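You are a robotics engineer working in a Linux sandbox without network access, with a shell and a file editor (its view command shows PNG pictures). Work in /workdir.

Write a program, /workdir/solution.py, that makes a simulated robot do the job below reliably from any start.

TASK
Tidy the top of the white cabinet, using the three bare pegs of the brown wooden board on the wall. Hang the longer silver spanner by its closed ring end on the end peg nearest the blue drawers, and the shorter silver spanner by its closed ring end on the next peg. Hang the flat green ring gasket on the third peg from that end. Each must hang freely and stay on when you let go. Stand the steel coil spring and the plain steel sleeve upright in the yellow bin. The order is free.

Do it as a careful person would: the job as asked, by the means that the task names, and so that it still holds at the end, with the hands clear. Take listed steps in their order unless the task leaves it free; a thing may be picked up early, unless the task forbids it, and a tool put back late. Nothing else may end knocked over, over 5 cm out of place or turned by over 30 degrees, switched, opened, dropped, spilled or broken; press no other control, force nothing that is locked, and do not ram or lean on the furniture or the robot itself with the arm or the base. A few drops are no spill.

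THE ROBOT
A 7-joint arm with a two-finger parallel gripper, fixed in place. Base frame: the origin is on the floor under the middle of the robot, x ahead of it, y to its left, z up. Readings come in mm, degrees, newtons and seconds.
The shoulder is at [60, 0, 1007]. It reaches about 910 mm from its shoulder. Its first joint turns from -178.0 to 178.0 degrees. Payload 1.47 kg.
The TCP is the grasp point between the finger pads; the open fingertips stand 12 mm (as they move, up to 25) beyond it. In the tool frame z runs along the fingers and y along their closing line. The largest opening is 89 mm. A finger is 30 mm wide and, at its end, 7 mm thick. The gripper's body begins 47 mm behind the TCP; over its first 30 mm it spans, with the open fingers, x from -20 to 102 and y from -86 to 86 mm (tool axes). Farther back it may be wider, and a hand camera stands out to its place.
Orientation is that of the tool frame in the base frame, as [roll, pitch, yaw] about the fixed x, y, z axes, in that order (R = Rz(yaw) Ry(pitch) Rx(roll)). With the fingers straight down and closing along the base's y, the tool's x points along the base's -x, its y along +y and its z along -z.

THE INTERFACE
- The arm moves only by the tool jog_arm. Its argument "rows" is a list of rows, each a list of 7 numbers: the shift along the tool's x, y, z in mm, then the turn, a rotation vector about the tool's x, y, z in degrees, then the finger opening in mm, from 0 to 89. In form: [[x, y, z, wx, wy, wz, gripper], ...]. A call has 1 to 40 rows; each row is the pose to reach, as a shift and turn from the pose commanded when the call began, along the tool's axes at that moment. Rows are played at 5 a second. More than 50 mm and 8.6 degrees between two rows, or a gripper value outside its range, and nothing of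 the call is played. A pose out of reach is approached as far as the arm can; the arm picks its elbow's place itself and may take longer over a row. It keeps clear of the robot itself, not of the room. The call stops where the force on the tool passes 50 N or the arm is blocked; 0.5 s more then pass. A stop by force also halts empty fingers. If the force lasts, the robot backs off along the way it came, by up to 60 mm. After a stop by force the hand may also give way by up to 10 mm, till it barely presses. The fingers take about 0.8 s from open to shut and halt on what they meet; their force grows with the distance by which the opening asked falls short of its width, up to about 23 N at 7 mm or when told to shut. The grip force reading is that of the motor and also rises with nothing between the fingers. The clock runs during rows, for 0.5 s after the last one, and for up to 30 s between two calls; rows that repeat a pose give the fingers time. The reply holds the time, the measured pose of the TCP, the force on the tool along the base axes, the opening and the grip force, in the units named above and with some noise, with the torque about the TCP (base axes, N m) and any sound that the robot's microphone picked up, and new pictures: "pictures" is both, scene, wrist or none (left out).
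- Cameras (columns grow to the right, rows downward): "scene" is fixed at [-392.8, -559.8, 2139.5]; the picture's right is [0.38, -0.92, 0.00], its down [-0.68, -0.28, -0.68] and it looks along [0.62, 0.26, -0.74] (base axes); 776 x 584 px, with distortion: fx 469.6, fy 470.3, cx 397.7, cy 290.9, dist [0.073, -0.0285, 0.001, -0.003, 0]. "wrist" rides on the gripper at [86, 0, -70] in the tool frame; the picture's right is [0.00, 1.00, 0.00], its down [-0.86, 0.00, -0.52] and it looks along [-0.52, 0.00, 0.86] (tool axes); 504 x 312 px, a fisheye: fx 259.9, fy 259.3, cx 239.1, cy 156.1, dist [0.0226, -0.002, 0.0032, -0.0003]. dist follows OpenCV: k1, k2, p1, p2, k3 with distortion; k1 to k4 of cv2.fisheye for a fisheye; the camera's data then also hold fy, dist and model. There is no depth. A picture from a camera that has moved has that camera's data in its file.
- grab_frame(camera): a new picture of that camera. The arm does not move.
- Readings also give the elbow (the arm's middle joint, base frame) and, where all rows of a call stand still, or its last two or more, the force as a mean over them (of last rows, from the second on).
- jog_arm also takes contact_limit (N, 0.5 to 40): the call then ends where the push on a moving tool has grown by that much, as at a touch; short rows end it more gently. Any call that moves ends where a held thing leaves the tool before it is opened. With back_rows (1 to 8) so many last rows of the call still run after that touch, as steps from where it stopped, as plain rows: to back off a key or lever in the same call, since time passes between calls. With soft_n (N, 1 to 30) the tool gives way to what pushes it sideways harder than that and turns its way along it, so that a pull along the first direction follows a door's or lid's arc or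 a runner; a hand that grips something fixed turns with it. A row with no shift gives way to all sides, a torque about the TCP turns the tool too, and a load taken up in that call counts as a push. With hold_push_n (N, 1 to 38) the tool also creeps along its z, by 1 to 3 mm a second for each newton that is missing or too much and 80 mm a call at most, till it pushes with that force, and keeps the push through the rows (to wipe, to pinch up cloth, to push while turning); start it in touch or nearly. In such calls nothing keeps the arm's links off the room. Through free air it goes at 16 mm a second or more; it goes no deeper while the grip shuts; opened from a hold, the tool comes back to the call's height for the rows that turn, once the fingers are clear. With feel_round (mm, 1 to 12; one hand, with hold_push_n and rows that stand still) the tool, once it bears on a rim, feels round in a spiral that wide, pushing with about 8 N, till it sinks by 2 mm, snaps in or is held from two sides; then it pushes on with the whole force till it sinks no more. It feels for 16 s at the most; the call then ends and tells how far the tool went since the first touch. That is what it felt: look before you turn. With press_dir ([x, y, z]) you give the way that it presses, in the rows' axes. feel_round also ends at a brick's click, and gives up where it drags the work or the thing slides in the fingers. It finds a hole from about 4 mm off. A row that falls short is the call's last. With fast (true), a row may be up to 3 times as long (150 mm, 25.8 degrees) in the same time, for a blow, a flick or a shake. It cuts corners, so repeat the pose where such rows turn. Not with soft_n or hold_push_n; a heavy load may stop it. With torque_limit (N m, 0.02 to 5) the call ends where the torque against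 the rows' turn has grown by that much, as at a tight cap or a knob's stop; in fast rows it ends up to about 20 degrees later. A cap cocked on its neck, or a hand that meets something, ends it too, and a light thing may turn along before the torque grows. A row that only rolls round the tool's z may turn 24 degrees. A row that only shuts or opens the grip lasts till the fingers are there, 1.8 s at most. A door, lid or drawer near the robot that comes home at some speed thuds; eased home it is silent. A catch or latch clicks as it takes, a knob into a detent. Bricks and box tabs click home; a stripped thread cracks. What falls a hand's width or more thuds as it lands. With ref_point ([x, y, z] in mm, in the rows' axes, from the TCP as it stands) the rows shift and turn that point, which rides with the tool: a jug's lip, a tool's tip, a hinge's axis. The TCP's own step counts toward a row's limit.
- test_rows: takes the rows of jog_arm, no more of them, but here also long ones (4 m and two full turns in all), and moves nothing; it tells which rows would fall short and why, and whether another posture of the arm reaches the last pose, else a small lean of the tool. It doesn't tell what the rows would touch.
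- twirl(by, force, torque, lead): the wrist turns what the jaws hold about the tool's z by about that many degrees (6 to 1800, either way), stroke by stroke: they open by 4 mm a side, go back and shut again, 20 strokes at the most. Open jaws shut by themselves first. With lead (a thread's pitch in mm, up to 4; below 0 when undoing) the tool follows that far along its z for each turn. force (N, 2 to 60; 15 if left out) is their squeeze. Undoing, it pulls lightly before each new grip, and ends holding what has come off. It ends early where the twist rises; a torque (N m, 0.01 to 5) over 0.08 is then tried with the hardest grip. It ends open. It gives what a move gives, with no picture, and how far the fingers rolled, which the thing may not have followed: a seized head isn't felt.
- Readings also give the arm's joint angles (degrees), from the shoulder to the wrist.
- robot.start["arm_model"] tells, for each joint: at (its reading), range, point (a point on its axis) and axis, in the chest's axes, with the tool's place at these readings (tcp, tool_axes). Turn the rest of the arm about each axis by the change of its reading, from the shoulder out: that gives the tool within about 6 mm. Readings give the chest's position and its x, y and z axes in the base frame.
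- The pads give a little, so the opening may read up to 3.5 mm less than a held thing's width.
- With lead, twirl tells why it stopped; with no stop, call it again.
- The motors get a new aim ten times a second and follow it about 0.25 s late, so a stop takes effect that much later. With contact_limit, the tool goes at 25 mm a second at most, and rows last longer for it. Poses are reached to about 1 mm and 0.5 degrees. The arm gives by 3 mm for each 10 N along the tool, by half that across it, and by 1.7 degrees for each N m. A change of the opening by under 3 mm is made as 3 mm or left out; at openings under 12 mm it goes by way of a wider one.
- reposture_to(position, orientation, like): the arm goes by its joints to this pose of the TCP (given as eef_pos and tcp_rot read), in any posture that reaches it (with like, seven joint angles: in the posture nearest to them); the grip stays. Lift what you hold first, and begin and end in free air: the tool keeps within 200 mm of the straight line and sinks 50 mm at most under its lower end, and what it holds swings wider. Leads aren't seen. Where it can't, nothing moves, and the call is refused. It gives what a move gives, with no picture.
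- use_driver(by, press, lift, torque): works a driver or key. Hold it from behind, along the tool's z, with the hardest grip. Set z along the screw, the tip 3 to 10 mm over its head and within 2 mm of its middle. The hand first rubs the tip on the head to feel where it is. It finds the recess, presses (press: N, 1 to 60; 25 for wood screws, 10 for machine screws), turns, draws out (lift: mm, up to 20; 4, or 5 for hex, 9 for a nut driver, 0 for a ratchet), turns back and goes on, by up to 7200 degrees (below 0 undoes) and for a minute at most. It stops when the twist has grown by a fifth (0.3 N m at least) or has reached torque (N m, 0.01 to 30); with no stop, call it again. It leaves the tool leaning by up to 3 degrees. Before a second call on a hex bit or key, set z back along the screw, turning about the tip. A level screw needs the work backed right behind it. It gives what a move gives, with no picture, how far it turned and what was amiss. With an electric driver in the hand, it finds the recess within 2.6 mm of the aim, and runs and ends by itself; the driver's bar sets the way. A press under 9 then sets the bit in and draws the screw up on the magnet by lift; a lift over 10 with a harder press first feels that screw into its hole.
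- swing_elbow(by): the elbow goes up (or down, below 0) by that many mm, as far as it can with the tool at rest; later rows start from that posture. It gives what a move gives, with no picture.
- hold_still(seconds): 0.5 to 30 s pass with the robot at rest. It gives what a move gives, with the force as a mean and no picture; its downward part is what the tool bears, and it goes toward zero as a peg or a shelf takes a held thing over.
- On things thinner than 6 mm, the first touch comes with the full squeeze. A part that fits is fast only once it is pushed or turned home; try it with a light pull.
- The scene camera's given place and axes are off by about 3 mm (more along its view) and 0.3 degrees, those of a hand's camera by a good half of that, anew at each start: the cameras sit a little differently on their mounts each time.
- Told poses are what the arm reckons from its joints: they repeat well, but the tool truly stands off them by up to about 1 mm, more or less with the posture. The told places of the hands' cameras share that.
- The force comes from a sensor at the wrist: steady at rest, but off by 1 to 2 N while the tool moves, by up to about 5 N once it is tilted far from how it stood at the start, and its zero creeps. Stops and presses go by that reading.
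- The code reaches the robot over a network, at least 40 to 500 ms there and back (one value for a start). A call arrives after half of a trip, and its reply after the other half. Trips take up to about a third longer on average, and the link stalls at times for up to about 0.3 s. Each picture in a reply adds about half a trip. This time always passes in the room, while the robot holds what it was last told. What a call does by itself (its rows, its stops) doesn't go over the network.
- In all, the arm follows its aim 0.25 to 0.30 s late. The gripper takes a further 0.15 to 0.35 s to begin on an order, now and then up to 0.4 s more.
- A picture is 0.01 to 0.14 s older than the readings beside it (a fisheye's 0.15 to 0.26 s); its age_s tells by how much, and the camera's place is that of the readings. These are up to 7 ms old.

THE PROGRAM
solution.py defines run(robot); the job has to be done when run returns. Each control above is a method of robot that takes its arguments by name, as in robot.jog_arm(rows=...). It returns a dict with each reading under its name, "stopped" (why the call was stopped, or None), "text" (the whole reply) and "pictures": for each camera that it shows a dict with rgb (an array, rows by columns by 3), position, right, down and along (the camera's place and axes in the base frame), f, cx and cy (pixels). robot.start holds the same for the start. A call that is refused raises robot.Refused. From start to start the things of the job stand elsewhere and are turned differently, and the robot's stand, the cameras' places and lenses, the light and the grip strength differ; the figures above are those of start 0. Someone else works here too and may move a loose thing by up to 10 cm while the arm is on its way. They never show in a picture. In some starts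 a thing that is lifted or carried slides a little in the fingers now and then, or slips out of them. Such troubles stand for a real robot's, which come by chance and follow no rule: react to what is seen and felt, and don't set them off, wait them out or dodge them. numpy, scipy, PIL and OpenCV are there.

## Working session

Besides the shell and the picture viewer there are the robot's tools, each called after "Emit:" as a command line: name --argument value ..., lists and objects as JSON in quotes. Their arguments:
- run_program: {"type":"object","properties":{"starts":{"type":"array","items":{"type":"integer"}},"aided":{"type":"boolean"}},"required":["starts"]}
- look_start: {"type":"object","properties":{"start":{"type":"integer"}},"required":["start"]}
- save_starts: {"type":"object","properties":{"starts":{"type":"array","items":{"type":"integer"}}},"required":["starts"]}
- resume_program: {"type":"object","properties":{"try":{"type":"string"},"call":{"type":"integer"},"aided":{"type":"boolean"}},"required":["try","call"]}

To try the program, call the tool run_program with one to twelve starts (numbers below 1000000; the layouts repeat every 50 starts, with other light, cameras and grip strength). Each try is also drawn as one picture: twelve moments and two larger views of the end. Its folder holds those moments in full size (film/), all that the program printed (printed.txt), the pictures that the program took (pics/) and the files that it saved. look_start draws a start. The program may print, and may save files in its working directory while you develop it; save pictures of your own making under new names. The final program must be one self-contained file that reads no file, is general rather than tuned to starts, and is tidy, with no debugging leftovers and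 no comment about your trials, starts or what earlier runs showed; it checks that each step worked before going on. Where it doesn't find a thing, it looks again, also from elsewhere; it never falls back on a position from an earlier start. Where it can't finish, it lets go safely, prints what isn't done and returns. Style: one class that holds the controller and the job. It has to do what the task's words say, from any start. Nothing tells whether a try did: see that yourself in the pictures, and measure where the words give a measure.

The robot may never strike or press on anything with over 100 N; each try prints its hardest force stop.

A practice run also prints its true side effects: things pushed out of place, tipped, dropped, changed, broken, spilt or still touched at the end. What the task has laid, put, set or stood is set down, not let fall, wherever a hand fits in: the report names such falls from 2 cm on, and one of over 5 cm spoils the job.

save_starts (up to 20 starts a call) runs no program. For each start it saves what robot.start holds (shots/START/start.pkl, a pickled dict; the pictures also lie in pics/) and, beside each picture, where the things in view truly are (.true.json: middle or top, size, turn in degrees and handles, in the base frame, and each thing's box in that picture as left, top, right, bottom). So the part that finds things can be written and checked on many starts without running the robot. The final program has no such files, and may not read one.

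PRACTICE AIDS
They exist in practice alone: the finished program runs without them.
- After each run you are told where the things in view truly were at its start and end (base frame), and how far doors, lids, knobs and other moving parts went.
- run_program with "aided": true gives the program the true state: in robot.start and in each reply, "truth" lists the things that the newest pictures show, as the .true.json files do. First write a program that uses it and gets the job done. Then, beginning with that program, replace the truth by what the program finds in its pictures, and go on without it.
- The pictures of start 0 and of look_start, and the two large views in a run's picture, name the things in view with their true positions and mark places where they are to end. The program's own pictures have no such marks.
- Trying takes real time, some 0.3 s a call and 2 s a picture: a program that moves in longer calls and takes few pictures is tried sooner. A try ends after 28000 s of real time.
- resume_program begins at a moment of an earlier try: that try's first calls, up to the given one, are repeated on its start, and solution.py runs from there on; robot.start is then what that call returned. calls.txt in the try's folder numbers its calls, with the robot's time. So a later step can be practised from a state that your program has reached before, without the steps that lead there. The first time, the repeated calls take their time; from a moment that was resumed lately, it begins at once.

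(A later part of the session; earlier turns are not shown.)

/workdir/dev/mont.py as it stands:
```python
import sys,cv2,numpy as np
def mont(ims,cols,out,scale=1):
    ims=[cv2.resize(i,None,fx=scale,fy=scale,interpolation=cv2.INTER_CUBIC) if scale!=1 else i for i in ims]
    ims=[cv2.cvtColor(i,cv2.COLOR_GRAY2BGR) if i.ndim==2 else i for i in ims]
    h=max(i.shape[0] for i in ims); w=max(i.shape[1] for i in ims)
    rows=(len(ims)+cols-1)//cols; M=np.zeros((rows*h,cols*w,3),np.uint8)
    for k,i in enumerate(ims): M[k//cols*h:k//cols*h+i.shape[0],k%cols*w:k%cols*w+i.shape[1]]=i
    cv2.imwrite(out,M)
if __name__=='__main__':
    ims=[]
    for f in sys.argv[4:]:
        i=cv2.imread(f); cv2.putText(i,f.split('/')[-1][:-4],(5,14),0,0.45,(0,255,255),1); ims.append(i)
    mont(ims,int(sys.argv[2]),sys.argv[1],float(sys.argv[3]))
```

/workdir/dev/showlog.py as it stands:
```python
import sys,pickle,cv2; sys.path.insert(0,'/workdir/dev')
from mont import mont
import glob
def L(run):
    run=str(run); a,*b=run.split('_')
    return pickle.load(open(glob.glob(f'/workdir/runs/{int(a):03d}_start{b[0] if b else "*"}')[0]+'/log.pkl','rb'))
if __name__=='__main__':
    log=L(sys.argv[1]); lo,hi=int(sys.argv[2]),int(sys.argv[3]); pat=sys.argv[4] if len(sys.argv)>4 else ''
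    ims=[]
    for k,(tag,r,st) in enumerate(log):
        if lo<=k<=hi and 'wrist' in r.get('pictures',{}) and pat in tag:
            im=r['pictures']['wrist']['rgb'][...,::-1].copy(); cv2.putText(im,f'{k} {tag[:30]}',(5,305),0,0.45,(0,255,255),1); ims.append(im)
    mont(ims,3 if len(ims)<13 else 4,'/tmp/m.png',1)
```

```bash
cd /workdir; cat src/c_motion.py
```

```text
class Tidier:
    """The arm's controller and the job."""

    def __init__(self, robot):
        self.robot = robot
        self.reading = robot.start
        self.opening = 89.0
        self.load, self.lost = None, None
        self.way_back = []
        self.random = np.random.default_rng(0)
        self.base_at, self.base_axes = np.zeros(3), np.eye(3)
        self.mount, self.asides = np.zeros(6), []
        self.tips = PEG_TIPS.copy()
        self.board_views, self.clutter = [], []
        self.surveys, self.vain_surveys, self.stale = 0, 0, True
        self.bin = Record(name="yellow bin", kind="bin", clear=0.40)
        self.long = Record(name="longer spanner", kind="spanner", clear=0.48, peg=0, span=242.0, outer=21.6,
                           inner=13.3, jaw=26.5, width=23.0, height=7.0, hold=74.0, balance=138.0,
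                           pitches=(20, 14, 8, 3))
        self.short = Record(name="shorter spanner", kind="spanner", clear=0.48, peg=1, span=164.0, outer=14.6,
                            inner=9.0, jaw=18.0, width=15.5, height=6.0, hold=68.0, balance=93.0,
                            pitches=(24, 20, 16))
        self.gasket = Record(name="ring gasket", kind="gasket", clear=0.45, peg=2, outer=55.0, inner=30.0,
                             width=28.0, height=3.0, pitches=(-24, -16, -8, 0, 8))
        self.sleeve = Record(name="sleeve", kind="tube", clear=0.41, outer=21.5, inner=17.0, foot=26.0,
                             width=44.0, height=70.0, lying=93.7, coils=())
        self.spring = Record(name="coil spring", kind="tube", clear=0.34, outer=21.5, inner=16.5, foot=21.5,
                             width=44.0, height=50.0, lying=90.0, coils=(5, 15, 25, 35, 45))
        self.things = [self.long, self.short, self.gasket, self.sleeve, self.spring]
        for thing in self.things + [self.bin]:
            thing.at, thing.yaw, thing.tilt = None, 0.0, 0.0
            thing.done, thing.takes, thing.misses, thing.left_at = False, 0, 0, None
        self.learn_arm(robot.start["arm_model"], robot.start["chest position"])

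    # ---------------------------------------------------------------- the arm's model

    def learn_arm(self, model, chest):
        """Takes over the joints' axes, and puts the links' balls where they are at the model's readings."""
        self.model_angles, self.limits = np.array(model["at"]), np.array(model["range"])
        self.pivots, self.axes = np.array(model["point"]) + chest, unit(model["axis"])
        self.crosses = np.cross(np.eye(3), self.axes[:, None])[:, None]
        self.model_tool = np.array(model["tcp"]) + chest, np.array(model["tool_axes"]).T
        self.limits[3, 0], self.limits[5] = 26, (-70, 150)
        turns, shifts = self.links(np.zeros((1, 7)))
        self.link_balls = []
        for link, start, end, radius in LINKS:
            balls = capsule(start, end, radius)
            balls[:, :3] = (balls[:, :3] + self.pivots[1] - shifts[link][0]) @ turns[link][0]
            self.link_balls.append((link, balls))

    def links(self, joints):
        """For each link, the turns and shifts that take it from the model into the room, per posture."""
        angles = np.radians(joints - self.model_angles).T[..., None, None]
        steps = np.eye(3) + np.sin(angles) * self.crosses + (1 - np.cos(angles)) * (self.crosses @ self.crosses)
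        turns, shifts = np.empty((8, len(joints), 3, 3)), np.empty((8, len(joints), 3))
        turns[0], shifts[0] = self.base_axes, self.base_at
        for link, (step, pivot) in enumerate(zip(steps, self.pivots)):
            turns[link + 1] = turns[link] @ step
            shifts[link + 1] = shifts[link] + (turns[link] - turns[link + 1]) @ pivot
        return turns, shifts

    def tool(self, turns, shifts):
        return turns[7] @ self.model_tool[0] + shifts[7], turns[7] @ self.model_tool[1]

    def solve(self, joints, pose, rounds):
        """Brings each posture to the pose by the least joint motion, as the arm does; tells which got there."""
        for _ in range(rounds):
            turns, shifts = self.links(joints)
            at, frame = self.tool(turns, shifts)
            left = pose[1] @ frame.transpose(0, 2, 1)
            sines = (left - left.transpose(0, 2, 1))[:, (2, 0, 1), (1, 2, 0)] / 2
            sine = np.linalg.norm(sines, axis=1, keepdims=True) + 1e-9
            twist = sines / sine * np.arctan2(sine, (np.trace(left, 0, 1, 2)[:, None] - 1) / 2)
            error = np.hstack([pose[0] - at, 200 * twist])
            reached = np.linalg.norm(error, axis=1) < 1.0
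            if reached.all():
                break
            axes = np.einsum("knij,kj->nki", turns[:7], self.axes)
            pivots = np.einsum("knij,kj->nki", turns[:7], self.pivots) + shifts[:7].transpose(1, 0, 2)
            effect = np.concatenate([np.cross(axes, at[:, None] - pivots), 200 * axes], 2)
            weights = np.linalg.solve(effect.transpose(0, 2, 1) @ effect + 50 * np.eye(6), error[..., None])
            step = np.degrees(effect @ weights)[..., 0]
            step /= np.maximum(1, np.abs(step).max(1, keepdims=True) / 20)
            joints = np.clip(joints + step, self.limits[:, 0] + 9, self.limits[:, 1] - 9)
        return joints, reached

    def wrist(self, pose):
        """Where the wrist is for a pose of the tool: from the shoulder, in the base's axes."""
        return self.base_axes.T @ (pose[0] - 247 * pose[1][:, 2] - self.base_at) - self.pivots[1]

    def postures(self, pose):
        """Different postures that reach the pose with the elbow up."""
        wrist = self.wrist(pose)
        if np.linalg.norm(wrist) > REACH:
            return np.zeros((0, 7))
        seeds = [(bearing(wrist) + swing, lean, -swing, 85, 0, 60, roll)
                 for swing, lean, roll in product((0, -45, 45), (-25, 30), (-125, 0, 125))]
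        joints, reached = self.solve(np.array(seeds), pose, 25)
        joints = joints[reached]
        return joints[np.unique(np.round(joints / 20), axis=0, return_index=True)[1]]

    def strain(self, joints):
        """How awkward each posture is: near a joint's end, twisted, or straight in the shoulder or the wrist."""
        room = np.minimum(joints - self.limits[:, 0], self.limits[:, 1] - joints)
        return (0.3 * np.maximum(25 - room, 0).sum(-1) + 0.15 * np.maximum(25 - joints[..., 5], 0)
                + 0.1 * np.maximum(8 - np.abs(joints[..., 1]), 0) + 0.03 * np.abs(joints[..., 2])
                + 0.01 * np.abs(joints[..., 4]))

    # ---------------------------------------------------------------- keeping clear

    def obstacles(self, without=()):
        """The room and the things in it as prisms, without those named. An unsurveyed top counts as covered."""
        found = [block(corners, 5) for corners in (BOARD, DRAWERS, HANDLES, CABINET_FRONT)]
        found += [block(corners, 2) for corners in WALLS] + self.clutter
        found.append(block((CABINET[0], (*CABINET[1][:2], TOP - 40 if "top" in without else TOP + 75 * self.stale))))
        mast = self.base_at + self.base_axes @ (-100, 180, 1100)
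        head = self.base_at + self.base_axes @ (-65, 150, 1545)
        found += [prism(mast, (0, 0, 400), rounding=55), prism(head, (0, 0, 85), rounding=115)]
        for peg in range(6):
            if ("peg", peg) not in without:
                found.append(prism((-peg * PEG_PITCH, -43, PEG_HEIGHT - 15), (5 + 25 * (peg > 2), 45, 35)))
        if self.bin.at is not None:
            found += self.bin_walls()
        for thing in self.things:
            if thing.name in without or thing.at is None:
                continue
            axis = axes_of(thing)[:, 2]
            middle = thing.at + axis * thing.height / 2
            if lies(thing.tilt):
                found.append(prism(middle, (thing.height / 2, thing.foot, thing.foot), thing.yaw))
            elif thing.kind == "tube":
                found.append(prism(middle, (0, 0, thing.height / 2), 0, thing.outer + 1))
                found.append(prism(thing.at + axis * 3, (0, 0, 3), 0, thing.foot))
            elif thing.done:
                drop = getattr(thing, "span", 0) / 2
                found.append(prism(thing.at - UP * drop, (thing.outer + 8, 25, drop + thing.outer + 8)))
            else:
                found.append(prism(thing.at + UP * 3, (0, 0, 4), 0, thing.outer))
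                if thing.kind == "spanner":
                    jaw = thing.at - thing.span * heading(thing.yaw) + UP * 3
                    found.append(prism(jaw, (0, 0, 4), 0, thing.jaw))
                    found.append(prism((thing.at + jaw) / 2, (thing.span / 2, thing.width / 2, 5), thing.yaw))
        return found

    def bin_walls(self):
        axes, half = turn(UP, self.bin.yaw), BIN.wall / 2
        walls = [((0, side * (BIN.width - half)), (BIN.length, half), BIN.height) for side in (-1, 1)]
        walls.append(((BIN.length - half, 0), (half, BIN.width), BIN.front))
        walls.append(((half - BIN.length - BIN.lip / 2, 0), (half + BIN.lip / 2, BIN.width), BIN.height))
        return [prism(self.bin.at + axes @ (*at, height / 2), (*size, height / 2), self.bin.yaw)
                for at, size, height in walls]

    @staticmethod
    def hand_gap(poses, balls, prisms):
        """The least gap that balls which ride on the tool keep, for each pose."""
        at, frames = np.array([pose[0] for pose in poses]), np.array([pose[1] for pose in poses])
        return (gaps(at[:, None] + balls[:, :3] @ frames.transpose(0, 2, 1), prisms) - balls[:, 3]).min(1)

    def arm_gap(self, joints, prisms, balls=None):
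        """The least gap of the arm, and of balls that ride on the tool, for each posture."""
        turns, shifts = self.links(joints)
        points = [shifts[link][:, None] + row[:, :3] @ turns[link].transpose(0, 2, 1)
                  for link, row in self.link_balls]
        radii = np.concatenate([row[:, 3] for _, row in self.link_balls])
        gap = (gaps(np.concatenate(points, 1), prisms) - radii).min(1)
        if balls is None:
            return gap
        at, frames = self.tool(turns, shifts)
        column = prism(self.base_at + self.base_axes @ self.pivots[0] - UP * 400, (0, 0, 560), rounding=140)
        carried = gaps(at[:, None] + balls[:, :3] @ frames.transpose(0, 2, 1), prisms + [column])
        return np.minimum(gap, (carried - balls[:, 3]).min(1))

    def best_posture(self, path, prisms, starts=None):
        """The merit and the posture from which the arm best follows the path; None if it can't.

        Without postures to start from, the path is worked back from its end, where it is tightest.
        """
        steps = in_steps(path if starts is not None else path[::-1], 25, 8)
        course = [starts if starts is not None else self.postures(path[-1])]
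        for pose in steps:
            if not len(course[-1]):
                return None
            joints, reached = self.solve(course[-1], pose, 6)
            reached &= np.abs(joints - course[-1]).max(1) < 25
            course = [passed[reached] for passed in course + [joints]]
        if not len(course[-1]):
            return None
        course = np.array(course if starts is not None else course[::-1])
        gap = self.arm_gap(course.reshape(-1, 7), prisms).reshape(course.shape[:2]).min(0)
        merit = (np.minimum(gap, GOOD_GAP) - self.strain(course).max(0)
                 - 0.006 * np.abs(course[0] - self.joints).sum(1))
        best = np.argmax(np.where(gap >= LEAST_GAP, merit, -np.inf))
        if gap[best] < LEAST_GAP:
            return None
        return Record(merit=merit[best], joints=course[0, best], last=course[-1, best])

    def detours(self, start, goal, raised, count=600):
        """Random postures between two, the shortest detours first. Half keep the tool near the straight line.

        If the fingers are to stay raised, they are so in all, and the other half are over the top.
        """
        (first, last), ends = self.tool(*self.links(np.array([start, goal])))
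        part = np.clip(self.random.uniform(-0.2, 1.2, (count, 1)), 0, 1)
        spread = self.random.uniform(3, 45, (count, 1))
        vias = start + (goal - start) * part + spread * self.random.normal(size=(count, 7))
        at, frames = self.tool(*self.links(vias))
        at[::2] = (first + (last - first) * part + 60 * self.random.normal(size=(count, 3)))[::2]
        if raised:
            at[1::2] = self.random.uniform(*TURNING_ROOM, (count // 2, 3))
            rise = np.arcsin(ends[:, 2, 2].max()) - np.arcsin(frames[:, 2, 2:])
            rise += self.random.uniform(-0.08, 0.35, (count, 1))
            frames = Rotation.from_rotvec(unit(np.cross(frames[..., 2], UP)) * rise).as_matrix() @ frames
        vias = np.clip(self.solve(vias, (at, frames), 8)[0], self.limits[:, 0] + 15, self.limits[:, 1] - 15)
        return vias[np.argsort(sum(np.linalg.norm(vias - joints, axis=1) + 0.3 * np.linalg.norm(at - end, axis=1)
                                   for joints, end in ((start, first), (goal, last))))]

    def route(self, start, goal, prisms, balls, raised, depth=2):
        """Postures between which straight joint motions keep clear, ending with the goal; None if none is found.

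        With raised, the fingers point much lower than at the higher end only where the tool is well over the top.
        """
        ends = self.arm_gap(np.array([start, goal]), prisms, balls)
        at, frames = self.tool(*self.links(np.array([start, goal])))
        margin, rise = np.clip(inside_top(at).max() - 10, 30, 90), frames[:, 2, 2].max() - 0.12

        def secure(course):
            at, frames = self.tool(*self.links(course))
            return (frames[:, 2, 2] >= rise) | (inside_top(at) > margin) | (not raised)

        def clear(a, b):
            course = np.linspace(a, b, int(np.abs(b - a).sum() / 4) + 2)
            needed = np.full(len(course), 25.0)
            for end, gap in zip((start, goal), ends):
                needed = np.minimum(needed, gap - 2 + 0.4 * np.abs(course - end).sum(1))
            return secure(course).all() and all((self.arm_gap(course[part], prisms, balls) >= needed[part]).all()
                                                for part in (slice(0, None, 5), slice(None)))

        if clear(start, goal):
            return [goal]
        vias, reachable = self.detours(start, goal, raised), []
        for via in vias[(self.arm_gap(vias, prisms, balls) > 30) & secure(vias)][:300]:
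            if clear(start, via):
                if clear(via, goal):
                    return [via, goal]
                reachable.append(via)
        for via in reachable[:3] if depth else ():
            rest = self.route(via, goal, prisms, balls, raised, depth - 1)
            if rest:
                return [via] + rest
        return None

    # ---------------------------------------------------------------- moving

    @property
    def joints(self):
        return np.array(self.reading["joint angles"])

    @property
    def pose(self):
        frame = Rotation.from_euler("xyz", self.reading["tcp_rot"], degrees=True).as_matrix()
        return self.base_at + self.base_axes @ self.reading["eef_pos"], self.base_axes @ frame

    def carried_balls(self):
        balls = hand_balls(round(self.reading["gripper_width"]))
        return np.vstack([balls, self.load.hold.balls]) if self.load else balls

    def call(self, control, **arguments):
        """Runs a control of the robot and tells why it stopped, if it did. A lost load is a setback."""
        self.reading = getattr(self.robot, control)(**arguments)
        stopped, width = self.reading["stopped"], self.reading["gripper_width"]
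        if self.load and (abs(width - self.load.width) > 6 or abs(width - self.opening) < 1
                          or "left the tool" in (stopped or "")):
            self.lost, self.load = self.load, None
            self.lost.thing.left_at = self.pose[0]
            raise Setback(f"the {self.lost.thing.name} left the fingers")
        return stopped

    def jog(self, poses, step=35.0, feel=None):
        """Moves the tool in straight lines. With feel (N) it ends at a touch, and tells whether there was one."""
        steps = in_steps([self.pose] + list(poses), step, 7)
        limit = {"contact_limit": feel} if feel else {}
        for first in range(0, len(steps), 40):
            at, frame = self.pose
            rows = [[*frame.T @ (to - at), *Rotation.from_matrix(frame.T @ turned).as_rotvec(degrees=True),
                     self.opening] for to, turned in steps[first:first + 40]]
            stopped = self.call("jog_arm", rows=np.array(rows).tolist(), **limit)
            if stopped and feel:
                return True
            if stopped or np.linalg.norm(self.pose[0] - steps[first:first + 40][-1][0]) > 8:
                raise Setback(f"the arm fell short of its aim ({stopped or 'no stop was told'})")
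        return False

    def shift(self, offset, **how):
        at, frame = self.pose
        return self.jog([(at + offset, frame)], **how)

    def settle(self, pose):
        """Goes to a pose nearby and takes up what the arm's play leaves of the way."""
        self.jog([pose], step=15)
        if np.linalg.norm(self.pose[0] - pose[0]) > 1.0:
            self.jog([pose])

    def grip(self, opening, press=None):
        """Opens or shuts the fingers and tells their opening then. With press (N) they bear on the top meanwhile."""
        before, self.opening = [0, 0, 0, 0, 0, 0, self.opening], float(opening)
        rows = [[0, 0, 0, 0, 0, 0, self.opening]] * 4
        if press:
            self.call("jog_arm", rows=[before] * 4 + rows, hold_push_n=press, press_dir=(-self.pose[1][2]).tolist())
        else:
            self.call("jog_arm", rows=rows)
        return self.reading["gripper_width"]

    def get_to(self, goal):
        """Takes the arm to a posture by a route that keeps clear, and tells whether it got there.

        If it can, it passes higher over the top than anything that stands there. Between the top and the pegs,
        fingers with a load are kept raised, so that it can't slide off them to the floor.
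        """
        at, frames = self.tool(*self.links(np.array([self.joints, goal])))
        raised = self.load and frames[:, 2, 2].max() > 0 and inside_top(at).max() > 0
        cover = block((CABINET[0], (*CABINET[1][:2], TOP + 55)))
        for lifted, high in product((True, False) if raised else (False,), (True, True, False, False, False)):
            if self.off_posture(goal) < 1.5:
                return True
            prisms, balls = self.obstacles(), self.carried_balls()
            if high and self.arm_gap(np.array([self.joints, goal]), [cover], balls).min() > 15:
                prisms.append(cover)
            route = self.route(self.joints, goal, prisms, balls, lifted)
            if route and all(self.sweep(posture) for posture in route):
                return True
        return False

    def travel(self, goal):
        if not self.get_to(goal):
            raise Setback("no clear way was found for the arm")

    def sweep(self, goal, depth=7):
        """A straight joint motion; tells whether the arm made it.

        It goes in parts in which the tool keeps near a line and no joint sinks much more than the tool does.
        A load is carried slowly along the same course, in parts in which the arm keeps near its postures.
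        """
        def in_halves():
            return depth > 0 and self.sweep((start + goal) / 2, depth - 1) and self.sweep(goal, depth - 1)

        start = self.joints
        turns, shifts = self.links(np.linspace(start, goal, 21))
        at, frames = self.tool(turns, shifts)
        heights = np.einsum("knj,kj->nk", turns[:7, :, 2], self.pivots) + shifts[:7, :, 2].T
        floor = min(at[0, 2], at[-1, 2])
        if (np.linalg.norm(np.cross(at - at[0], unit(at[-1] - at[0] + 1e-6)), axis=1).max() > 120
                or at[:, 2].min() < floor - 30 or (heights[0] - heights).max() > 65 + at[0, 2] - floor
                or np.abs(goal - start).max() > 150):
            return in_halves()
        length, poses = np.linalg.norm(np.diff(at, axis=0), axis=1).sum(), list(zip(at, frames))[4::4]
        if self.load and length > 40:
            followed = length < 350 and self.best_posture([self.pose] + poses, self.obstacles(), start[None])
            if not followed or np.abs(followed.last - goal).max() > 15:
                return in_halves()
            self.jog(poses, step=25)
        angles = Rotation.from_matrix(self.base_axes.T @ frames[-1]).as_euler("xyz", degrees=True)
        try:
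            stopped = self.call("reposture_to", position=(self.base_axes.T @ (at[-1] - self.base_at)).tolist(),
                                orientation=angles.tolist(), like=goal.tolist())
        except self.robot.Refused:
            return np.abs(goal - start).max() > 25 and in_halves()
        if stopped:
            raise Setback(f"the arm was stopped on its way ({stopped})")
        return self.off_posture(goal) < 10

    def off_posture(self, goal):
        """How far the joints are from a posture. Under an upright upper arm, the first and third act as one."""
        off = self.joints - goal
        return np.abs([off[0] + off[2], off[0] * np.sin(np.radians(goal[1])), off[1], *off[3:]]).max()

    def face(self, target, distance, leanings):
        """Points the hand's camera at a target, by the best of some (azimuth, tilt); tells whether any would do."""
        prisms, best = self.obstacles(), None
        for rank, (azimuth, tilt) in enumerate(leanings):
            frame = leaning(azimuth, tilt)
            pose = target - frame @ (CAMERA_AT + CAMERA_WAY * distance), frame
            posture = self.best_posture([pose], prisms)
            if posture and self.arm_gap(posture.joints[None], prisms, self.carried_balls())[0] > 25:
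                if not best or posture.merit - rank > best[0]:
                    best = posture.merit - rank, posture.joints
                if best[0] > GOOD_GAP - 5 - rank:
                    break
        return bool(best) and self.get_to(best[1])
```

```bash
cd /workdir; cat src/d_see.py
```

```text
    # ---------------------------------------------------------------- matching outlines to pictures

    def view(self, picture):
        """A picture made ready for matching, with what the hand covers counted as unseen."""
        logs = np.log(cv2.GaussianBlur(picture["rgb"].astype(np.float32), (0, 0), 0.6) + 12)
        view = Record(**picture, logs=logs, tables={}, on_hand=picture["model"] == "fisheye")
        view.doubt = 0 if view.on_hand else 3
        view.depth = np.zeros(logs.shape[:2], np.float32)
        view.depth[2:-2, 2:-2] = np.inf
        return self.hidden(view, placed(hand_balls(round(self.reading["gripper_width"])), *self.pose))

    def camera(self, view):
        """A view's place and axes in the room."""
        axes = self.base_axes @ np.column_stack([view.right, view.down, view.along])
        at = self.base_at + self.base_axes @ view.position
        if view.on_hand:
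            return at + axes @ self.mount[:3], axes @ Rotation.from_rotvec(self.mount[3:], degrees=True).as_matrix()
        return at, axes

    def hidden(self, view, balls, nearer=0.0):
        """The view with whatever is behind these balls, or less than so much before them, counted as unseen."""
        eye, axes = self.camera(view)
        local, depth = (balls[:, :3] - eye) @ axes, np.full_like(view.depth, np.inf)
        distances, (columns, rows) = np.linalg.norm(local, axis=1), pixels(view, local)
        for ball in np.argsort(-distances):
            distance, radius = distances[ball], balls[ball, 3]
            if local[ball, 2] > 0.3 * distance > 0.6 * radius:
                cv2.circle(depth, (round(columns[ball]), round(rows[ball])), round(view.f * radius / distance + 2),
                           distance - radius - nearer, -1)
        return Record(**{**vars(view), "depth": np.minimum(depth, view.depth)})

    def cast(self, view, samples, at, axes):
        """Where samples show in a view for each pose, which way they run, and how much each counts.

        For a round thing only its axis is given; the samples are then turned about it to face the camera.
        """
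        eye, camera = self.camera(view)
        if axes.ndim == 2:
            side = unit(np.cross(axes, at - eye) + 1e-9)
            axes = np.stack([np.cross(side, axes), side, axes], -1)
        kind = np.float32 if len(at) > 1 else float
        to_camera, place = (axes.transpose(0, 2, 1) @ camera).astype(kind), ((at - eye) @ camera).astype(kind)
        point, way, front, back = samples.astype(kind).transpose(1, 0, 2)
        local = point @ to_camera + place[:, None]
        column, row = pixels(view, local)
        right, down = np.subtract(pixels(view, local + way @ to_camera), (column, row))
        height, width = view.depth.shape
        cell = np.clip(row + 0.5, 0, height - 1).astype(int) * width + np.clip(column + 0.5, 0, width - 1).astype(int)
        distance, sight = np.sqrt(np.einsum("nsi,nsi->ns", local, local)), (to_camera @ place[..., None])[..., 0]
        facing = (sight @ front.T + (point * front).sum(1) <= 0) & (sight @ back.T + (point * back).sum(1) >= 0)
        seen = facing & (distance < view.depth.ravel()[cell])
        return Record(column=column, row=row, cell=cell, angle=np.arctan2(down, right), distance=distance[seen],
                      facing=facing, weight=seen * np.minimum(np.hypot(right, down), 1))

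    def agreement(self, views, outline, at, axes, slack, wholly=0.0):
        """How well the pictures bear an outline out at each pose, from 0 to 1, if it may be off by the slack (mm).

        With wholly, edges that should show but are in none of the pictures count so much against it.
        """
        found, weight = np.zeros(len(at)), np.zeros(len(at))
        for look, samples in outline:
            look, play, worth = ("plain", max(slack, RIB_PLAY), RIB_WORTH) if look == "ribbed" else (look, slack, 1)
            shown, facing = np.zeros((2, len(at), len(samples)), np.float32)
            for view in views:
                cast = self.cast(view, samples, at, axes)
                shown += cast.weight
                facing += cast.facing / len(views)
                if len(cast.distance):
                    spread = play * view.f / np.median(cast.distance[::7]) + view.doubt
                    table = edge_table(view, look, max(s for s in (0, 1, 2, 3, 4, 6, 9, 13, 19) if s <= spread + 0.3))
                    clear = table.ravel()[sixteenth(cast.angle) * view.depth.size + cast.cell]
                    found += worth * (cast.weight * clear).sum(1)
            weight += (shown + 0.08 + wholly * facing * (shown == 0)).sum(1)
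        return found / weight / 255

    def fit(self, views, outline, place, start, reach, step, beam=40, wholly=0.0, pull=0.0):
        """The values, within reach of the start, that place an outline best, and how well it fits there.

        place turns rows of values into poses. The search narrows from a grid with the given steps, each of
        which should move the outline by about as many mm as the first. Straying from the start costs up to the pull.
        """
        step = np.array(step, float)
        spans = [np.arange(-count, count + 1) for count in np.round(reach / np.where(step, step, np.inf))]
        grid = np.array(list(product(*spans)))
        around = np.array(list(product(*[(-1, 0, 1) if size else (0,) for size in step])))
        while True:
            values = start + grid * step
            scores = np.concatenate([self.agreement(views, outline, *place(part), 0.6 * step[0], wholly)
                                     for part in np.array_split(values, len(values) // 2000 + 1)])
            scores -= pull * np.minimum(step[0] * np.linalg.norm(grid, axis=1) / 15, 1)
            best = np.argsort(-scores)[:beam]
            if step[0] < 0.3:
                return values[best[0]], scores[best[0]]
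            grid = np.unique((2 * grid[best, None] + around).reshape(-1, len(step)), axis=0)
            step, beam = step / 2, max(beam // 2, 6)

    def edge_marks(self, view, look, samples, reach):
        """The samples of the room that have a clear edge within reach (pixels), with its place and normal."""
        cast = self.cast(view, samples, *AS_IT_IS)
        normals = np.column_stack([-np.sin(cast.angle[0]), np.cos(cast.angle[0])])
        offsets = np.linspace(-reach, reach, 4 * reach + 1)
        spots = np.column_stack([cast.column[0], cast.row[0]])[:, None] + offsets[:, None] * normals[:, None]
        layers = np.broadcast_to(sixteenth(cast.angle).T, spots.shape[:2])
        clear = map_coordinates(edge_table(view, look, 0), [layers, spots[..., 1], spots[..., 0]], float, order=1)
        peak = np.maximum(clear - 0.75 * clear.max(1, keepdims=True), 0) + 1e-9
        peak *= np.abs(offsets - offsets[clear.argmax(1), None]) < 1.6
        marks = (spots * peak[..., None]).sum(1) / peak.sum(1)[:, None]
        weights = np.sqrt(cast.weight[0] * clear.max(1) / 255)
        kept = (weights > 0) & (clear.max(1) > 70)
        return Record(view=view, samples=samples[kept], marks=marks[kept], normals=normals[kept], weights=weights[kept])

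    # ---------------------------------------------------------------- finding the room

    def look(self, camera="wrist", at_load=False):
        """A new view, once the arm is at rest. Unless it is to show the load, what that covers counts as unseen."""
        self.call("hold_still", seconds=0.5)
        view = self.view(self.robot.grab_frame(camera=camera)["pictures"][camera])
        return view if at_load else self.past_load(view)

    def past_load(self, view):
        return self.hidden(view, placed(self.load.hold.balls, *self.pose)) if self.load else view

    def look_down(self, x, y, distance, tilt, swing=0.0):
        """A view of a spot on the top, in a list that is empty if the arm can't get one."""
        target = np.array([x, y, TOP])
        radial = bearing(target - self.base_at)
        leanings = [(radial * part + swing, tilt + off) for off in (0, -10, 10, -20) for part in (0.5, 0, 1, 1.5)]
        return [self.look()] if self.face(target, distance, leanings) else []

    def look_at_pegs(self, azimuth, peg=1):
        """A view of a peg and its neighbours, in a list that is empty if the arm can't get one."""
        target = np.array([-peg * PEG_PITCH, -40, PEG_HEIGHT - 30])
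        return [self.look()] if self.face(target, 300, [(azimuth, tilt) for tilt in (82, 75, 100)]) else []

    @property
    def stand(self):
        """Where the robot stands in the room: x, y and yaw."""
        return np.array([*self.base_at[:2], bearing(self.base_axes[:, 0])])

    @stand.setter
    def stand(self, values):
        self.base_at, self.base_axes = np.array([values[0], values[1], 0.0]), turn(UP, values[2])

    def fit_stand(self, views, outline, start, reach, step, wholly=0.0):
        """Takes the stand from which the room's outline fits best, and tells how well."""
        def place(values):
            axes = self.base_axes @ turns_about(UP, -values[:, 2])
            return self.base_at - (axes[..., :2] @ values[:, :2, None])[..., 0], axes

        self.stand, score = self.fit(views, outline, place, start, reach, (step, step, step / 15), 200, wholly)
        return score

    def find_room(self):
        """Finds where the robot stands: roughly with the fixed camera, then from the board with the hand's."""
        if not any(self.fit_stand([self.look("scene")], furniture_outline(), (-450, -600, 0), (400, 400, 180), 50, 0.5)
                   > 0.18 for _ in range(3)):
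            raise Setback("the board, the drawers and the cabinet were not found")
        rough = self.stand
        for azimuth in (105, 70, 90, 120, 55):
            self.board_views += self.look_at_pegs(azimuth)
            if len(self.board_views) > 1:
                if self.fit_stand(self.board_views, room_outline(), rough, (40, 40, 3), 10) > 0.25:
                    return
                self.stand = rough
        raise Setback("the pegs were not found")

    @property
    def aside(self):
        """How far the hand's camera is taken to look past the fingers' midst, to the right."""
        return self.mount[0] + np.linalg.norm(CAMERA_AT) * np.radians(self.mount[4])

    def see_fingers(self, view):
        """Notes how far the hand's camera truly looks past the fingers' midst, if they are seen clearly."""
        def place(values):
            return at + values @ frame.T, np.broadcast_to(frame, (len(values), 3, 3))

        (at, frame), bare = self.pose, Record(**{**vars(view), "depth": np.full_like(view.depth, np.inf)})
        shift, score = self.fit([bare], finger_outline(self.reading["gripper_width"]), place, (0, 0, 0), 8, (2, 2, 2))
        if score > 0.3:
            self.asides.append(self.aside - shift[1])

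    def calibrate(self, views):
        """Adjusts the robot's stand, and how the hand's camera sits, till the room's edges and the fingers agree."""
        def misses(values):
            self.mount, self.stand = values[:6], values[6:]
            found = [self.mount / (2, 2, 3, 0.25, 0.25, 0.25)]
            if self.asides:
                found.append([(self.aside - np.median(self.asides)) / 0.1])
            for edges in marked:
                cast = self.cast(edges.view, edges.samples, *AS_IT_IS)
                off = ((np.column_stack([cast.column[0], cast.row[0]]) - edges.marks) * edges.normals).sum(1)
                found.append(edges.weights * off / (1 + (off / 0.7) ** 2) ** 0.35)
            return np.concatenate(found)

        for reach in (6, 4, 3, 2):
            marked = [self.edge_marks(view, *part, reach) for view, part in product(views, room_outline())]
            values = least_squares(misses, [*self.mount, *self.stand], max_nfev=6).x
            self.mount, self.stand = values[:6], values[6:]

    # ---------------------------------------------------------------- finding things

    def in_bin(self, points):
        """Whether points are over the bin's floor."""
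        if self.bin.at is None:
            return np.zeros(points.shape[:-1], bool)
        return (np.abs((points - self.bin.at) @ turn(UP, self.bin.yaw))[..., :2] < (BIN.length, BIN.width)).all(-1)

    def floor(self, points):
        """The height of what a thing rests on at these points."""
        return TOP + BIN.wall * self.in_bin(points)

    def locate(self, thing, views, tilt, reach=None, wholly=0.0):
        """A thing's best place in the views: within reach (mm) of where it was, or else anywhere on the top.

        The spring's ends look alike; if it lies, its foot is taken to be the one nearer to where it left the hand.
        """
        ahead = -thing.height / 2 if lies(tilt) else getattr(thing, "span", 0) / 2
        turning = 1.7 if lies(tilt) else 0.5 * (thing.kind in ("spanner", "bin"))
        (low, high), margin = np.array(CABINET)[:, :2], 10 if tilt else 20

        def place(values):
            middle = np.column_stack([np.clip(values[:, :2], low + margin, high - margin), np.full(len(values), TOP)])
            if thing is not self.bin:
                middle[:, 2] = self.floor(middle) + (thing.foot if lies(tilt) else thing.height * bool(tilt))
            return middle + ahead * heading(values[:, 2]), posed(thing, turns_about(UP, values[:, 2]) @ turn(Y, tilt))

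        def best(start, reach, step, *how):
            values, score = self.fit(views, outline_of(thing, bool(tilt)), place, start, reach,
                                     (step, step, turning * step), *how)
            return Record(at=place(values[None])[0][0], yaw=values[2], tilt=tilt, score=score, values=values)

        if reach:
            start = [*(thing.at - ahead * heading(thing.yaw))[:2], thing.yaw]
            return best(start, (reach, reach, min(reach * turning, 50)), max(reach / 5, 3), 40, wholly,
                        0.045 + reach / 2500)
        step = 12 if lies(tilt) else 20 if turning else 8
        found = best([*(low + high) / 2, 0], (*(high - low) / 2, 180), step, 300, 1.0)
        if turning:
            turned = best(found.values + (0, 0, 180), (12, 12, 12 * turning), 3, 40, 1.0)
            if thing is self.spring and thing.left_at is not None:
                return min(found, turned, key=lambda it: np.linalg.norm(it.at - thing.left_at))
            return max(found, turned, key=lambda it: it.score)
        return found

    def unhidden(self, views, thing):
        """The views without what the other things cover or lie close behind."""
        others = [placed(self.thing_balls(other), other.at, axes_of(other)) for other in self.things
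                  if other is not thing and other.at is not None and other.at[2] < TOP + 100]
        others += [[(*patch[:3], 22)] for patch in self.clutter]
        if others:
            views = [self.hidden(view, np.vstack(others) + (0, 0, 0, 6), 30) for view in views]
        if thing is not self.bin and self.bin.at is not None:
            views = [self.hidden(view, placed(bin_balls(), self.bin.at, turn(UP, self.bin.yaw)), 3) for view in views]
        return views

    def coloured_things(self, views):
        """Prisms over the coloured things that the views show on the top. Yellow is the bin or its reflection."""
        low, high = np.array(CABINET)[:, :2]
        cells = np.stack(np.meshgrid(*[np.arange(a, b, 5) for a, b in zip(low, high)]), -1)
        samples = np.zeros((cells.size // 2, 4, 3))
        samples[:, 0, :2], samples[:, 0, 2], samples[:, 1] = cells.reshape(-1, 2), TOP + 15, X
        coloured, seen = np.zeros(len(samples)), np.zeros(len(samples))
        for view in views:
            cast = self.cast(view, samples, *AS_IT_IS)
            visible, tints = cast.weight[0] > 0, np.diff(view.logs).reshape(-1, 2)[cast.cell[0]]
            if visible.any():
                tints = tints - np.median(tints[visible], 0)
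                coloured += visible * (np.linalg.norm(tints, axis=1) > 0.2) * (tints[:, 1] > -0.1)
                seen += visible
        points = samples[:, 0] - UP * 15
        marked = (coloured > 0.7 * seen) & (gaps(points, self.obstacles(["top"])) > 12) & ~self.in_bin(points)
        count, labels = cv2.connectedComponents(np.uint8(marked).reshape(cells.shape[:2]))
        patches = [cv2.minAreaRect(np.float32(cells[labels == label])) for label in range(1, count)
                   if (labels == label).sum() >= 6]
        return [prism((*middle, TOP + 18), (*np.divide(size, 2), 18), yaw, 20) for middle, size, yaw in patches]

    def search(self, thing, views):
        """Finds a thing on the top; a tube may stand, either way up, or lie. A doubtful place gets a closer look."""
        for distance, swing in ((260, 0), (300, 25), (None, None)):
            open_views = self.unhidden(views, thing)
            found = self.locate(thing, open_views, 0)
            if thing is self.sleeve and thing.left_at is not None:
                found = max(found, self.locate(thing, open_views, 180), key=lambda it: it.score)
            if found.score < thing.clear and thing.kind == "tube":
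                found = max(found, self.locate(thing, open_views, thing.lying), key=lambda it: it.score)
            if found.score >= thing.clear or not distance:
                break
            views += self.look_down(*found.values[:2], distance, 50, swing)
        if found.score > (0.85 - 0.05 * self.vain_surveys) * thing.clear:
            thing.at, thing.yaw, thing.tilt = found.at, found.yaw, found.tilt
        thing.done = thing.done and thing.at is not None and not thing.tilt and self.in_bin(thing.at)

    def survey(self):
        """Looks over the top, from other places each time, and finds all that lies or stands there."""
        sought = [thing for thing in (self.bin, self.gasket, self.long, self.short, self.sleeve, self.spring)
                  if not (self.load and self.load.thing is thing or thing.done and thing.kind != "tube")]
        for thing in sought:
            thing.at = None
        self.clutter, views = [], []
        for station in STATIONS:
            change = self.random.uniform(-1, 1, 5) * (20, 20, 0, 5, 15) * bool(self.surveys)
            for view in self.look_down(*change + (*station, 0)):
                views.append(view)
                if len(self.asides) < 5 and not self.load:
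                    self.see_fingers(view)
        self.surveys += 1
        self.calibrate(self.board_views + views)
        for thing in sought:
            if thing.kind not in ("bin", "gasket") and not self.clutter:
                self.clutter = self.coloured_things(self.unhidden(views, None))
            self.search(thing, views)
        self.stale = False
        missing = [thing for thing in sought if thing.at is None and thing.kind in ("spanner", "gasket")]
        for view, thing in product(self.look_at_pegs(self.random.uniform(70, 110)) if missing else (), missing):
            thing.done = self.seen_done(thing, view)

    def see_again(self, thing, within=8.0, view=None):
        """Looks from where the hand is whether a thing is still within so many mm of its place, and notes it anew."""
        views = self.unhidden([view or self.look()], thing)
        found = self.locate(thing, views, thing.tilt, 100 if thing is self.bin else within + 7)
        if found.score < 0.7 * thing.clear or np.linalg.norm(found.at - thing.at) > within:
            self.stale = True
            raise Setback(f"the {thing.name} is not seen where it was")
        if thing is not self.bin:
            thing.at, thing.yaw = found.at, found.yaw

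    def see_around(self, thing):
        """Looks whether a thing that is to be taken, and all that stands near the hand, is still in its place.

        A neighbour counts as moved only if it is clearly seen elsewhere, and only at the first two attempts.
        """
        view = self.look()
        self.see_again(thing, view=view)
        for other in (self.bin, self.sleeve, self.spring) if thing.misses < 3 else ():
            if other is thing or other.at is None or other.tilt or np.linalg.norm(other.at - self.pose[0]) > 330:
                continue
            found = self.locate(other, self.unhidden([view], other), 0, 100, 0.2)
            if found.score > 0.75 * other.clear and np.linalg.norm(found.at - other.at) > 25:
                self.stale = True
                raise Setback(f"the {other.name} has been moved")

    def see_load(self, view):
        """Takes the hold that a flat load is seen to be in, if it is seen clearly, and tells whether it was."""
        (at, frame), thing, hold = self.pose, self.load.thing, self.load.first_hold
        pads = np.array([0, 0, fingertip(self.load.width) - 3])

        def in_tool(values):
            shifts, turns = np.minimum(values[:, :3], (99, 99, 3)), turns_about(Y, values[:, 3])
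            return pads + shifts - turns @ (pads + hold.offset @ hold.frame), turns @ hold.frame.T

        def place(values):
            middles, axes = in_tool(values)
            return at + middles @ frame.T, frame @ axes

        reach = (24, 2 * (self.load.tries > 1), 12, 30)
        values, score = self.fit([view], outline_of(thing), place, (0, 0, 1, 0), reach, (3, 2, 3, 2), 150, 0.2, 0.03)
        if score > 0.7 * thing.clear:
            (middle,), (axes,) = in_tool(values[None])
            self.load.hold = self.hold_of(thing, -middle @ axes, axes.T, hold.width)
        return score > 0.7 * thing.clear

    def see_slide(self, view):
        """Looks whether a tube has slid down in the fingers, which is a setback: it has to be taken anew.

        Its top is the widest ring that shows clearly. If none does, it has turned as well.
        """
        (at, frame), thing, hold = self.pose, self.load.thing, self.load.hold
        axes, slides = frame @ hold.frame.T, np.arange(-4, 43, 2.0)
        shifts = np.array(list(product(-slides, np.arange(-6, 6.1, 0.75), np.arange(-2, 2.1, 0.5))))[:, (1, 2, 0)]
        scores = self.agreement([view], [("plain", arc(UP * (thing.height - 1), thing.outer, 36))],
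                                at + (shifts - hold.offset) @ axes.T, np.tile(axes[:, 2], (len(shifts), 1)), 0)
        scores = scores.reshape(len(slides), -1).max(1)
        slide = slides[np.argmax(scores > 0.7 * scores.max())] if scores.max() > 0.37 else 20
        if slide > 11:
            self.load.hold = self.hold_of(thing, hold.offset + UP * slide, hold.frame, hold.width)
            self.load.later = self.load.first_hold
            raise Setback(f"the {thing.name} has slid down in the fingers")

    def see_tip(self, view, peg):
        """Notes where a peg's tip is seen, if it is seen clearly."""
        def place(values):
            return values, np.broadcast_to(np.eye(3), (len(values), 3, 3))

        tip, score = self.fit([view], [("plain", peg_outline())], place, PEG_TIPS[peg], (4, 0, 4), (1, 0, 1))
        if score > 0.3:
            self.tips[peg] = tip

    def seen_done(self, thing, view):
        """Whether a view shows a thing hanging on its peg, or standing in the bin; if so, notes its place."""
        def place(values):
            axes = turns_about(Y, values[:, 1]) @ turns_about(UP, values[:, 2]) @ turns_about(X, values[:, 3])
            axes = axes @ aim(-Y, UP)
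            rest = PEG_TIPS[thing.peg] * X + values[:, :1] * Y + UP * (PEG_HEIGHT + PEG_RADIUS)
            return rest - axes @ (thing.inner, 0, thing.height / 2), axes

        if thing.kind == "tube":
            found = self.locate(thing, self.unhidden([view], thing), 0, 15, 0.5)
            at, seen = found.at, found.score > 0.9 * thing.clear and self.in_bin(found.at)
        else:
            values, score = self.fit([view], outline_of(thing), place, (-40, 0, 0, 0), (36, 6, 32, 4), (6, 3, 8, 4),
                                     100, 0.5)
            at, seen = place(values[None])[0][0], score > 0.7 * thing.clear
        if seen:
            thing.at = at
        return seen

    def confirm(self, things):
        """Checks that things are where they belong: from here, and then from elsewhere. Any other is a setback."""
        view = self.look()
        doubtful = [thing for thing in things if not self.seen_done(thing, view)]
        for thing, swing in product(list(doubtful), (0, -20, 20)):
            if thing in doubtful:
                for view in (self.look_down(*thing.at[:2], 260, 45, swing) if thing.kind == "tube"
                             else self.look_at_pegs(90 + swing, thing.peg)):
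                    doubtful = [other for other in doubtful if not self.seen_done(other, view)]
        for thing in doubtful:
            if thing.kind != "tube":
                thing.done = False
        if doubtful:
            raise Setback(f"the {doubtful[0].name} is not seen where it belongs")
```

```bash
cd /workdir; grep -nE "SAY|PLAN|TRUTH|REFUSED" runs/041_start86/calls.log | cut -c1-220 | head -120; cat /tmp/pm.py; cat dev/scen.py
```

```text
32:PLAN longer spanner tilt 0  cost 0 merit 28 park
57:   TRUTH moved long [469.0, -438.0, 903.0] [409.0, -427.0, 903.0] tilt 0
59:PLAN longer spanner tilt 0  cost 0 merit 36 
105:PLAN shorter spanner tilt 0  cost 0 merit 36 
155:PLAN ring gasket tilt 0  cost 0 merit 39 
178:SAY Setback: the ring gasket left the fingers.
195:PLAN ring gasket tilt 0  cost 0 merit 36 
225:SAY Setback: the ring gasket left the fingers.
243:PLAN ring gasket tilt 24  cost 7 merit 26 park
265:SAY Setback: the fingers shut to 21 mm at the ring gasket.
283:PLAN ring gasket tilt 24  cost 8 merit 26 park
305:SAY Setback: the fingers shut to 21 mm at the ring gasket.
323:PLAN ring gasket tilt 24  cost 8 merit 25 park
339:SAY Setback: the ring gasket left the fingers.
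358:PLAN sleeve tilt 45  cost 9 merit 24 
398:PLAN coil spring tilt 50  cost 13 merit 16 
435:PLAN ring gasket tilt 24  cost 7 merit 26 park
451:SAY Setback: the fingers shut to 23 mm at the ring gasket.
470:PLAN ring gasket tilt 24  cost 8 merit 24 park
491:SAY Setback: the ring gasket left the fingers.
512:PLAN ring gasket tilt 24  cost 7 merit 26 park
528:SAY Setback: the fingers shut to 23 mm at the ring gasket.
548:PLAN ring gasket tilt 24  cost 8 merit 25 park
564:SAY Setback: the fingers shut to 23 mm at the ring gasket.
584:PLAN ring gasket tilt 24  cost 8 merit 25 park
600:SAY Setback: the ring gasket left the fingers.
622:PLAN ring gasket tilt 24  cost 7 merit 26 park
638:SAY Setback: the fingers shut to 23 mm at the ring gasket.
658:PLAN ring gasket tilt 24  cost 8 merit 25 park
674:SAY Setback: the fingers shut to 23 mm at the ring gasket.
693:PLAN ring gasket tilt 24  cost 8 merit 25 park
709:SAY Setback: the ring gasket left the fingers.
729:PLAN ring gasket tilt 24  cost 7 merit 26 park
745:SAY Setback: the fingers shut to 23 mm at the ring gasket.
764:PLAN ring gasket tilt 24  cost 9 merit 24 park
783:SAY Setback: the ring gasket left the fingers.
803:PLAN ring gasket tilt 24  cost 7 merit 26 park
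819:SAY Setback: the fingers shut to 23 mm at the ring gasket.
839:PLAN ring gasket tilt 24  cost 9 merit 25 park
855:SAY Setback: the fingers shut to 23 mm at the ring gasket.
875:PLAN ring gasket tilt 24  cost 8 merit 25 park
891:SAY Setback: the fingers shut to 23 mm at the ring gasket.
910:PLAN ring gasket tilt 24  cost 13 merit 20 park
926:SAY Setback: the fingers shut to 23 mm at the ring gasket.
945:PLAN ring gasket tilt 24  cost 13 merit 20 park
961:SAY Setback: the fingers shut to 23 mm at the ring gasket.
982:PLAN ring gasket tilt 24  cost 16 merit 17 park
998:SAY Setback: the fingers shut to 23 mm at the ring gasket.
1017:PLAN ring gasket tilt 24  cost 13 merit 20 park
1033:SAY Setback: the ring gasket left the fingers.
1053:PLAN ring gasket tilt 24  cost 7 merit 26 park
1069:SAY Setback: the fingers shut to 23 mm at the ring gasket.
1088:PLAN ring gasket tilt 24  cost 8 merit 25 park
1109:SAY Setback: the ring gasket left the fingers.
1131:PLAN ring gasket tilt 24  cost 7 merit 26 park
1147:SAY Setback: the fingers shut to 23 mm at the ring gasket.
1168:PLAN ring gasket tilt 24  cost 10 merit 23 park
1188:SAY Setback: the ring gasket left the fingers.
1209:PLAN ring gasket tilt 24  cost 7 merit 26 park
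1225:SAY Setback: the fingers shut to 23 mm at the ring gasket.
1244:PLAN ring gasket tilt 24  cost 8 merit 25 park
1260:SAY Setback: the fingers shut to 23 mm at the ring gasket.
1279:PLAN ring gasket tilt 24  cost 12 merit 21 park
1295:SAY Setback: the fingers shut to 23 mm at the ring gasket.
1314:PLAN ring gasket tilt 24  cost 8 merit 25 park
1330:SAY Setback: the fingers shut to 23 mm at the ring gasket.
1332:SAY Not done: the ring gasket is not hanging on its peg.
1333:SAY The job could not be seen through.
import sys,glob,cv2; sys.path.insert(0,'/workdir/dev')
from mont import mont
d=glob.glob(f'/workdir/runs/{sys.argv[1]}')[0]; lo,hi=int(sys.argv[2]),int(sys.argv[3]); ims=[]
for f in sorted(glob.glob(d+'/pics/*_wrist.png')):
    n=int(f.split('/')[-1][:3])
    if lo<=n<=hi: im=cv2.imread(f); cv2.putText(im,str(n),(5,305),0,0.6,(0,255,255),2); ims.append(im)
mont(ims,3 if len(ims)<10 else 4,'/tmp/m.png',1); print(len(ims))
import sys; sys.path.insert(0,'/workdir/dev')
from traced import *
from data import restore
from showlog import L
import json
def staged_ring(s):
    g=s.gasket; hold=s.hold_of(g,UP*(fingertip(0)+1),leaning(0,0),0); hold.opening=0
    w=s.best_way(s.options(g,hold,s.resting(g),6)); s.travel(w.joints); s.grip(0); s.jog(w.path); print('inside',s.grip(89)); s.jog(w.path[::-1])
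    g.at=None; s.stale=True
    # to the pegs, as after a slip on the way
    s.look_at_pegs(90,2)
def staged_invert(s):
    th=s.sleeve
    if not th.tilt: th.tilt=180; th.at=th.at+UP*70
    sa,sr,sl=s.see_again,s.see_around,s.see_slide; s.see_again=s.see_around=lambda *a,**k:None
    while th.tilt:
        p=s.plan(th); p.later=p.later or s.holds(th)[0]; p.hold.width+=3.5*(th.tilt<170); s.take(p); s.park()
    s.see_again,s.see_around=sa,sr; s.stale=True
def staged_binlie(s,th,seed):
    rng=np.random.default_rng(seed); s.open_hand(); s.survey()
    if not th.tilt: hold=[h for h in s.holds(th) if abs(h.frame[2,2]+np.cos(np.radians(56)))<.01][0]; p=Record(thing=th,hold=hold,later=hold)
    else: p=s.plan(th)
    s.take(p); A=turn(UP,s.bin.yaw)
    for _ in range(50):
        pl=[(s.bin.at+A@(rng.uniform(-50,50),rng.uniform(-20,20),85)-heading(y)*th.height/2,turn(UP,y)@turn(Y,90)@turn(UP,r),0) for y in rng.uniform(-180,180,3) for r in (-30,0,30)]
        w=s.best_way(s.options(th,s.load.hold,pl,0))
        if w: break
    s.travel(w.joints); s.jog(w.path); s.load=None; th.left_at=w.at; s.grip(70); s.jog(w.path[::-1]); s.stale=True
def run(robot):
    cfg=json.load(open('/workdir/dev/scen.json')); log=L(cfg['run'])
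    robot.start['arm_model']=log[0][1]['arm_model']; s=Traced(robot)
    restore(s,log[cfg['k']][2]); s.stale=False; s.surveys=1; s.opening=float(round(s.reading['gripper_width']))
    if 'views' in cfg: log=L(cfg['views'])
    robot.start['arm_model']=log[0][1]['arm_model']
    for e in log[:30]:
        if e[0].startswith('find_room>look_at_pegs>look') and e[1].get('pictures'): r=s.reading; s.reading=e[1]; s.board_views.append(s.view(e[1]['pictures']['wrist'])); s.reading=r
    del log
    t0=time.time()
    def say(*a):
        print(*a,f'[{len(s.log)}]'); s.note('SAY',*a)
        if time.time()-t0>cfg.get('limit',1500): raise RuntimeError('too long')
    main.print=say
    try:
        exec(cfg['setup']); say('STAGED'); say(s.tidy()); s.let_go()
    finally: s.save()
```

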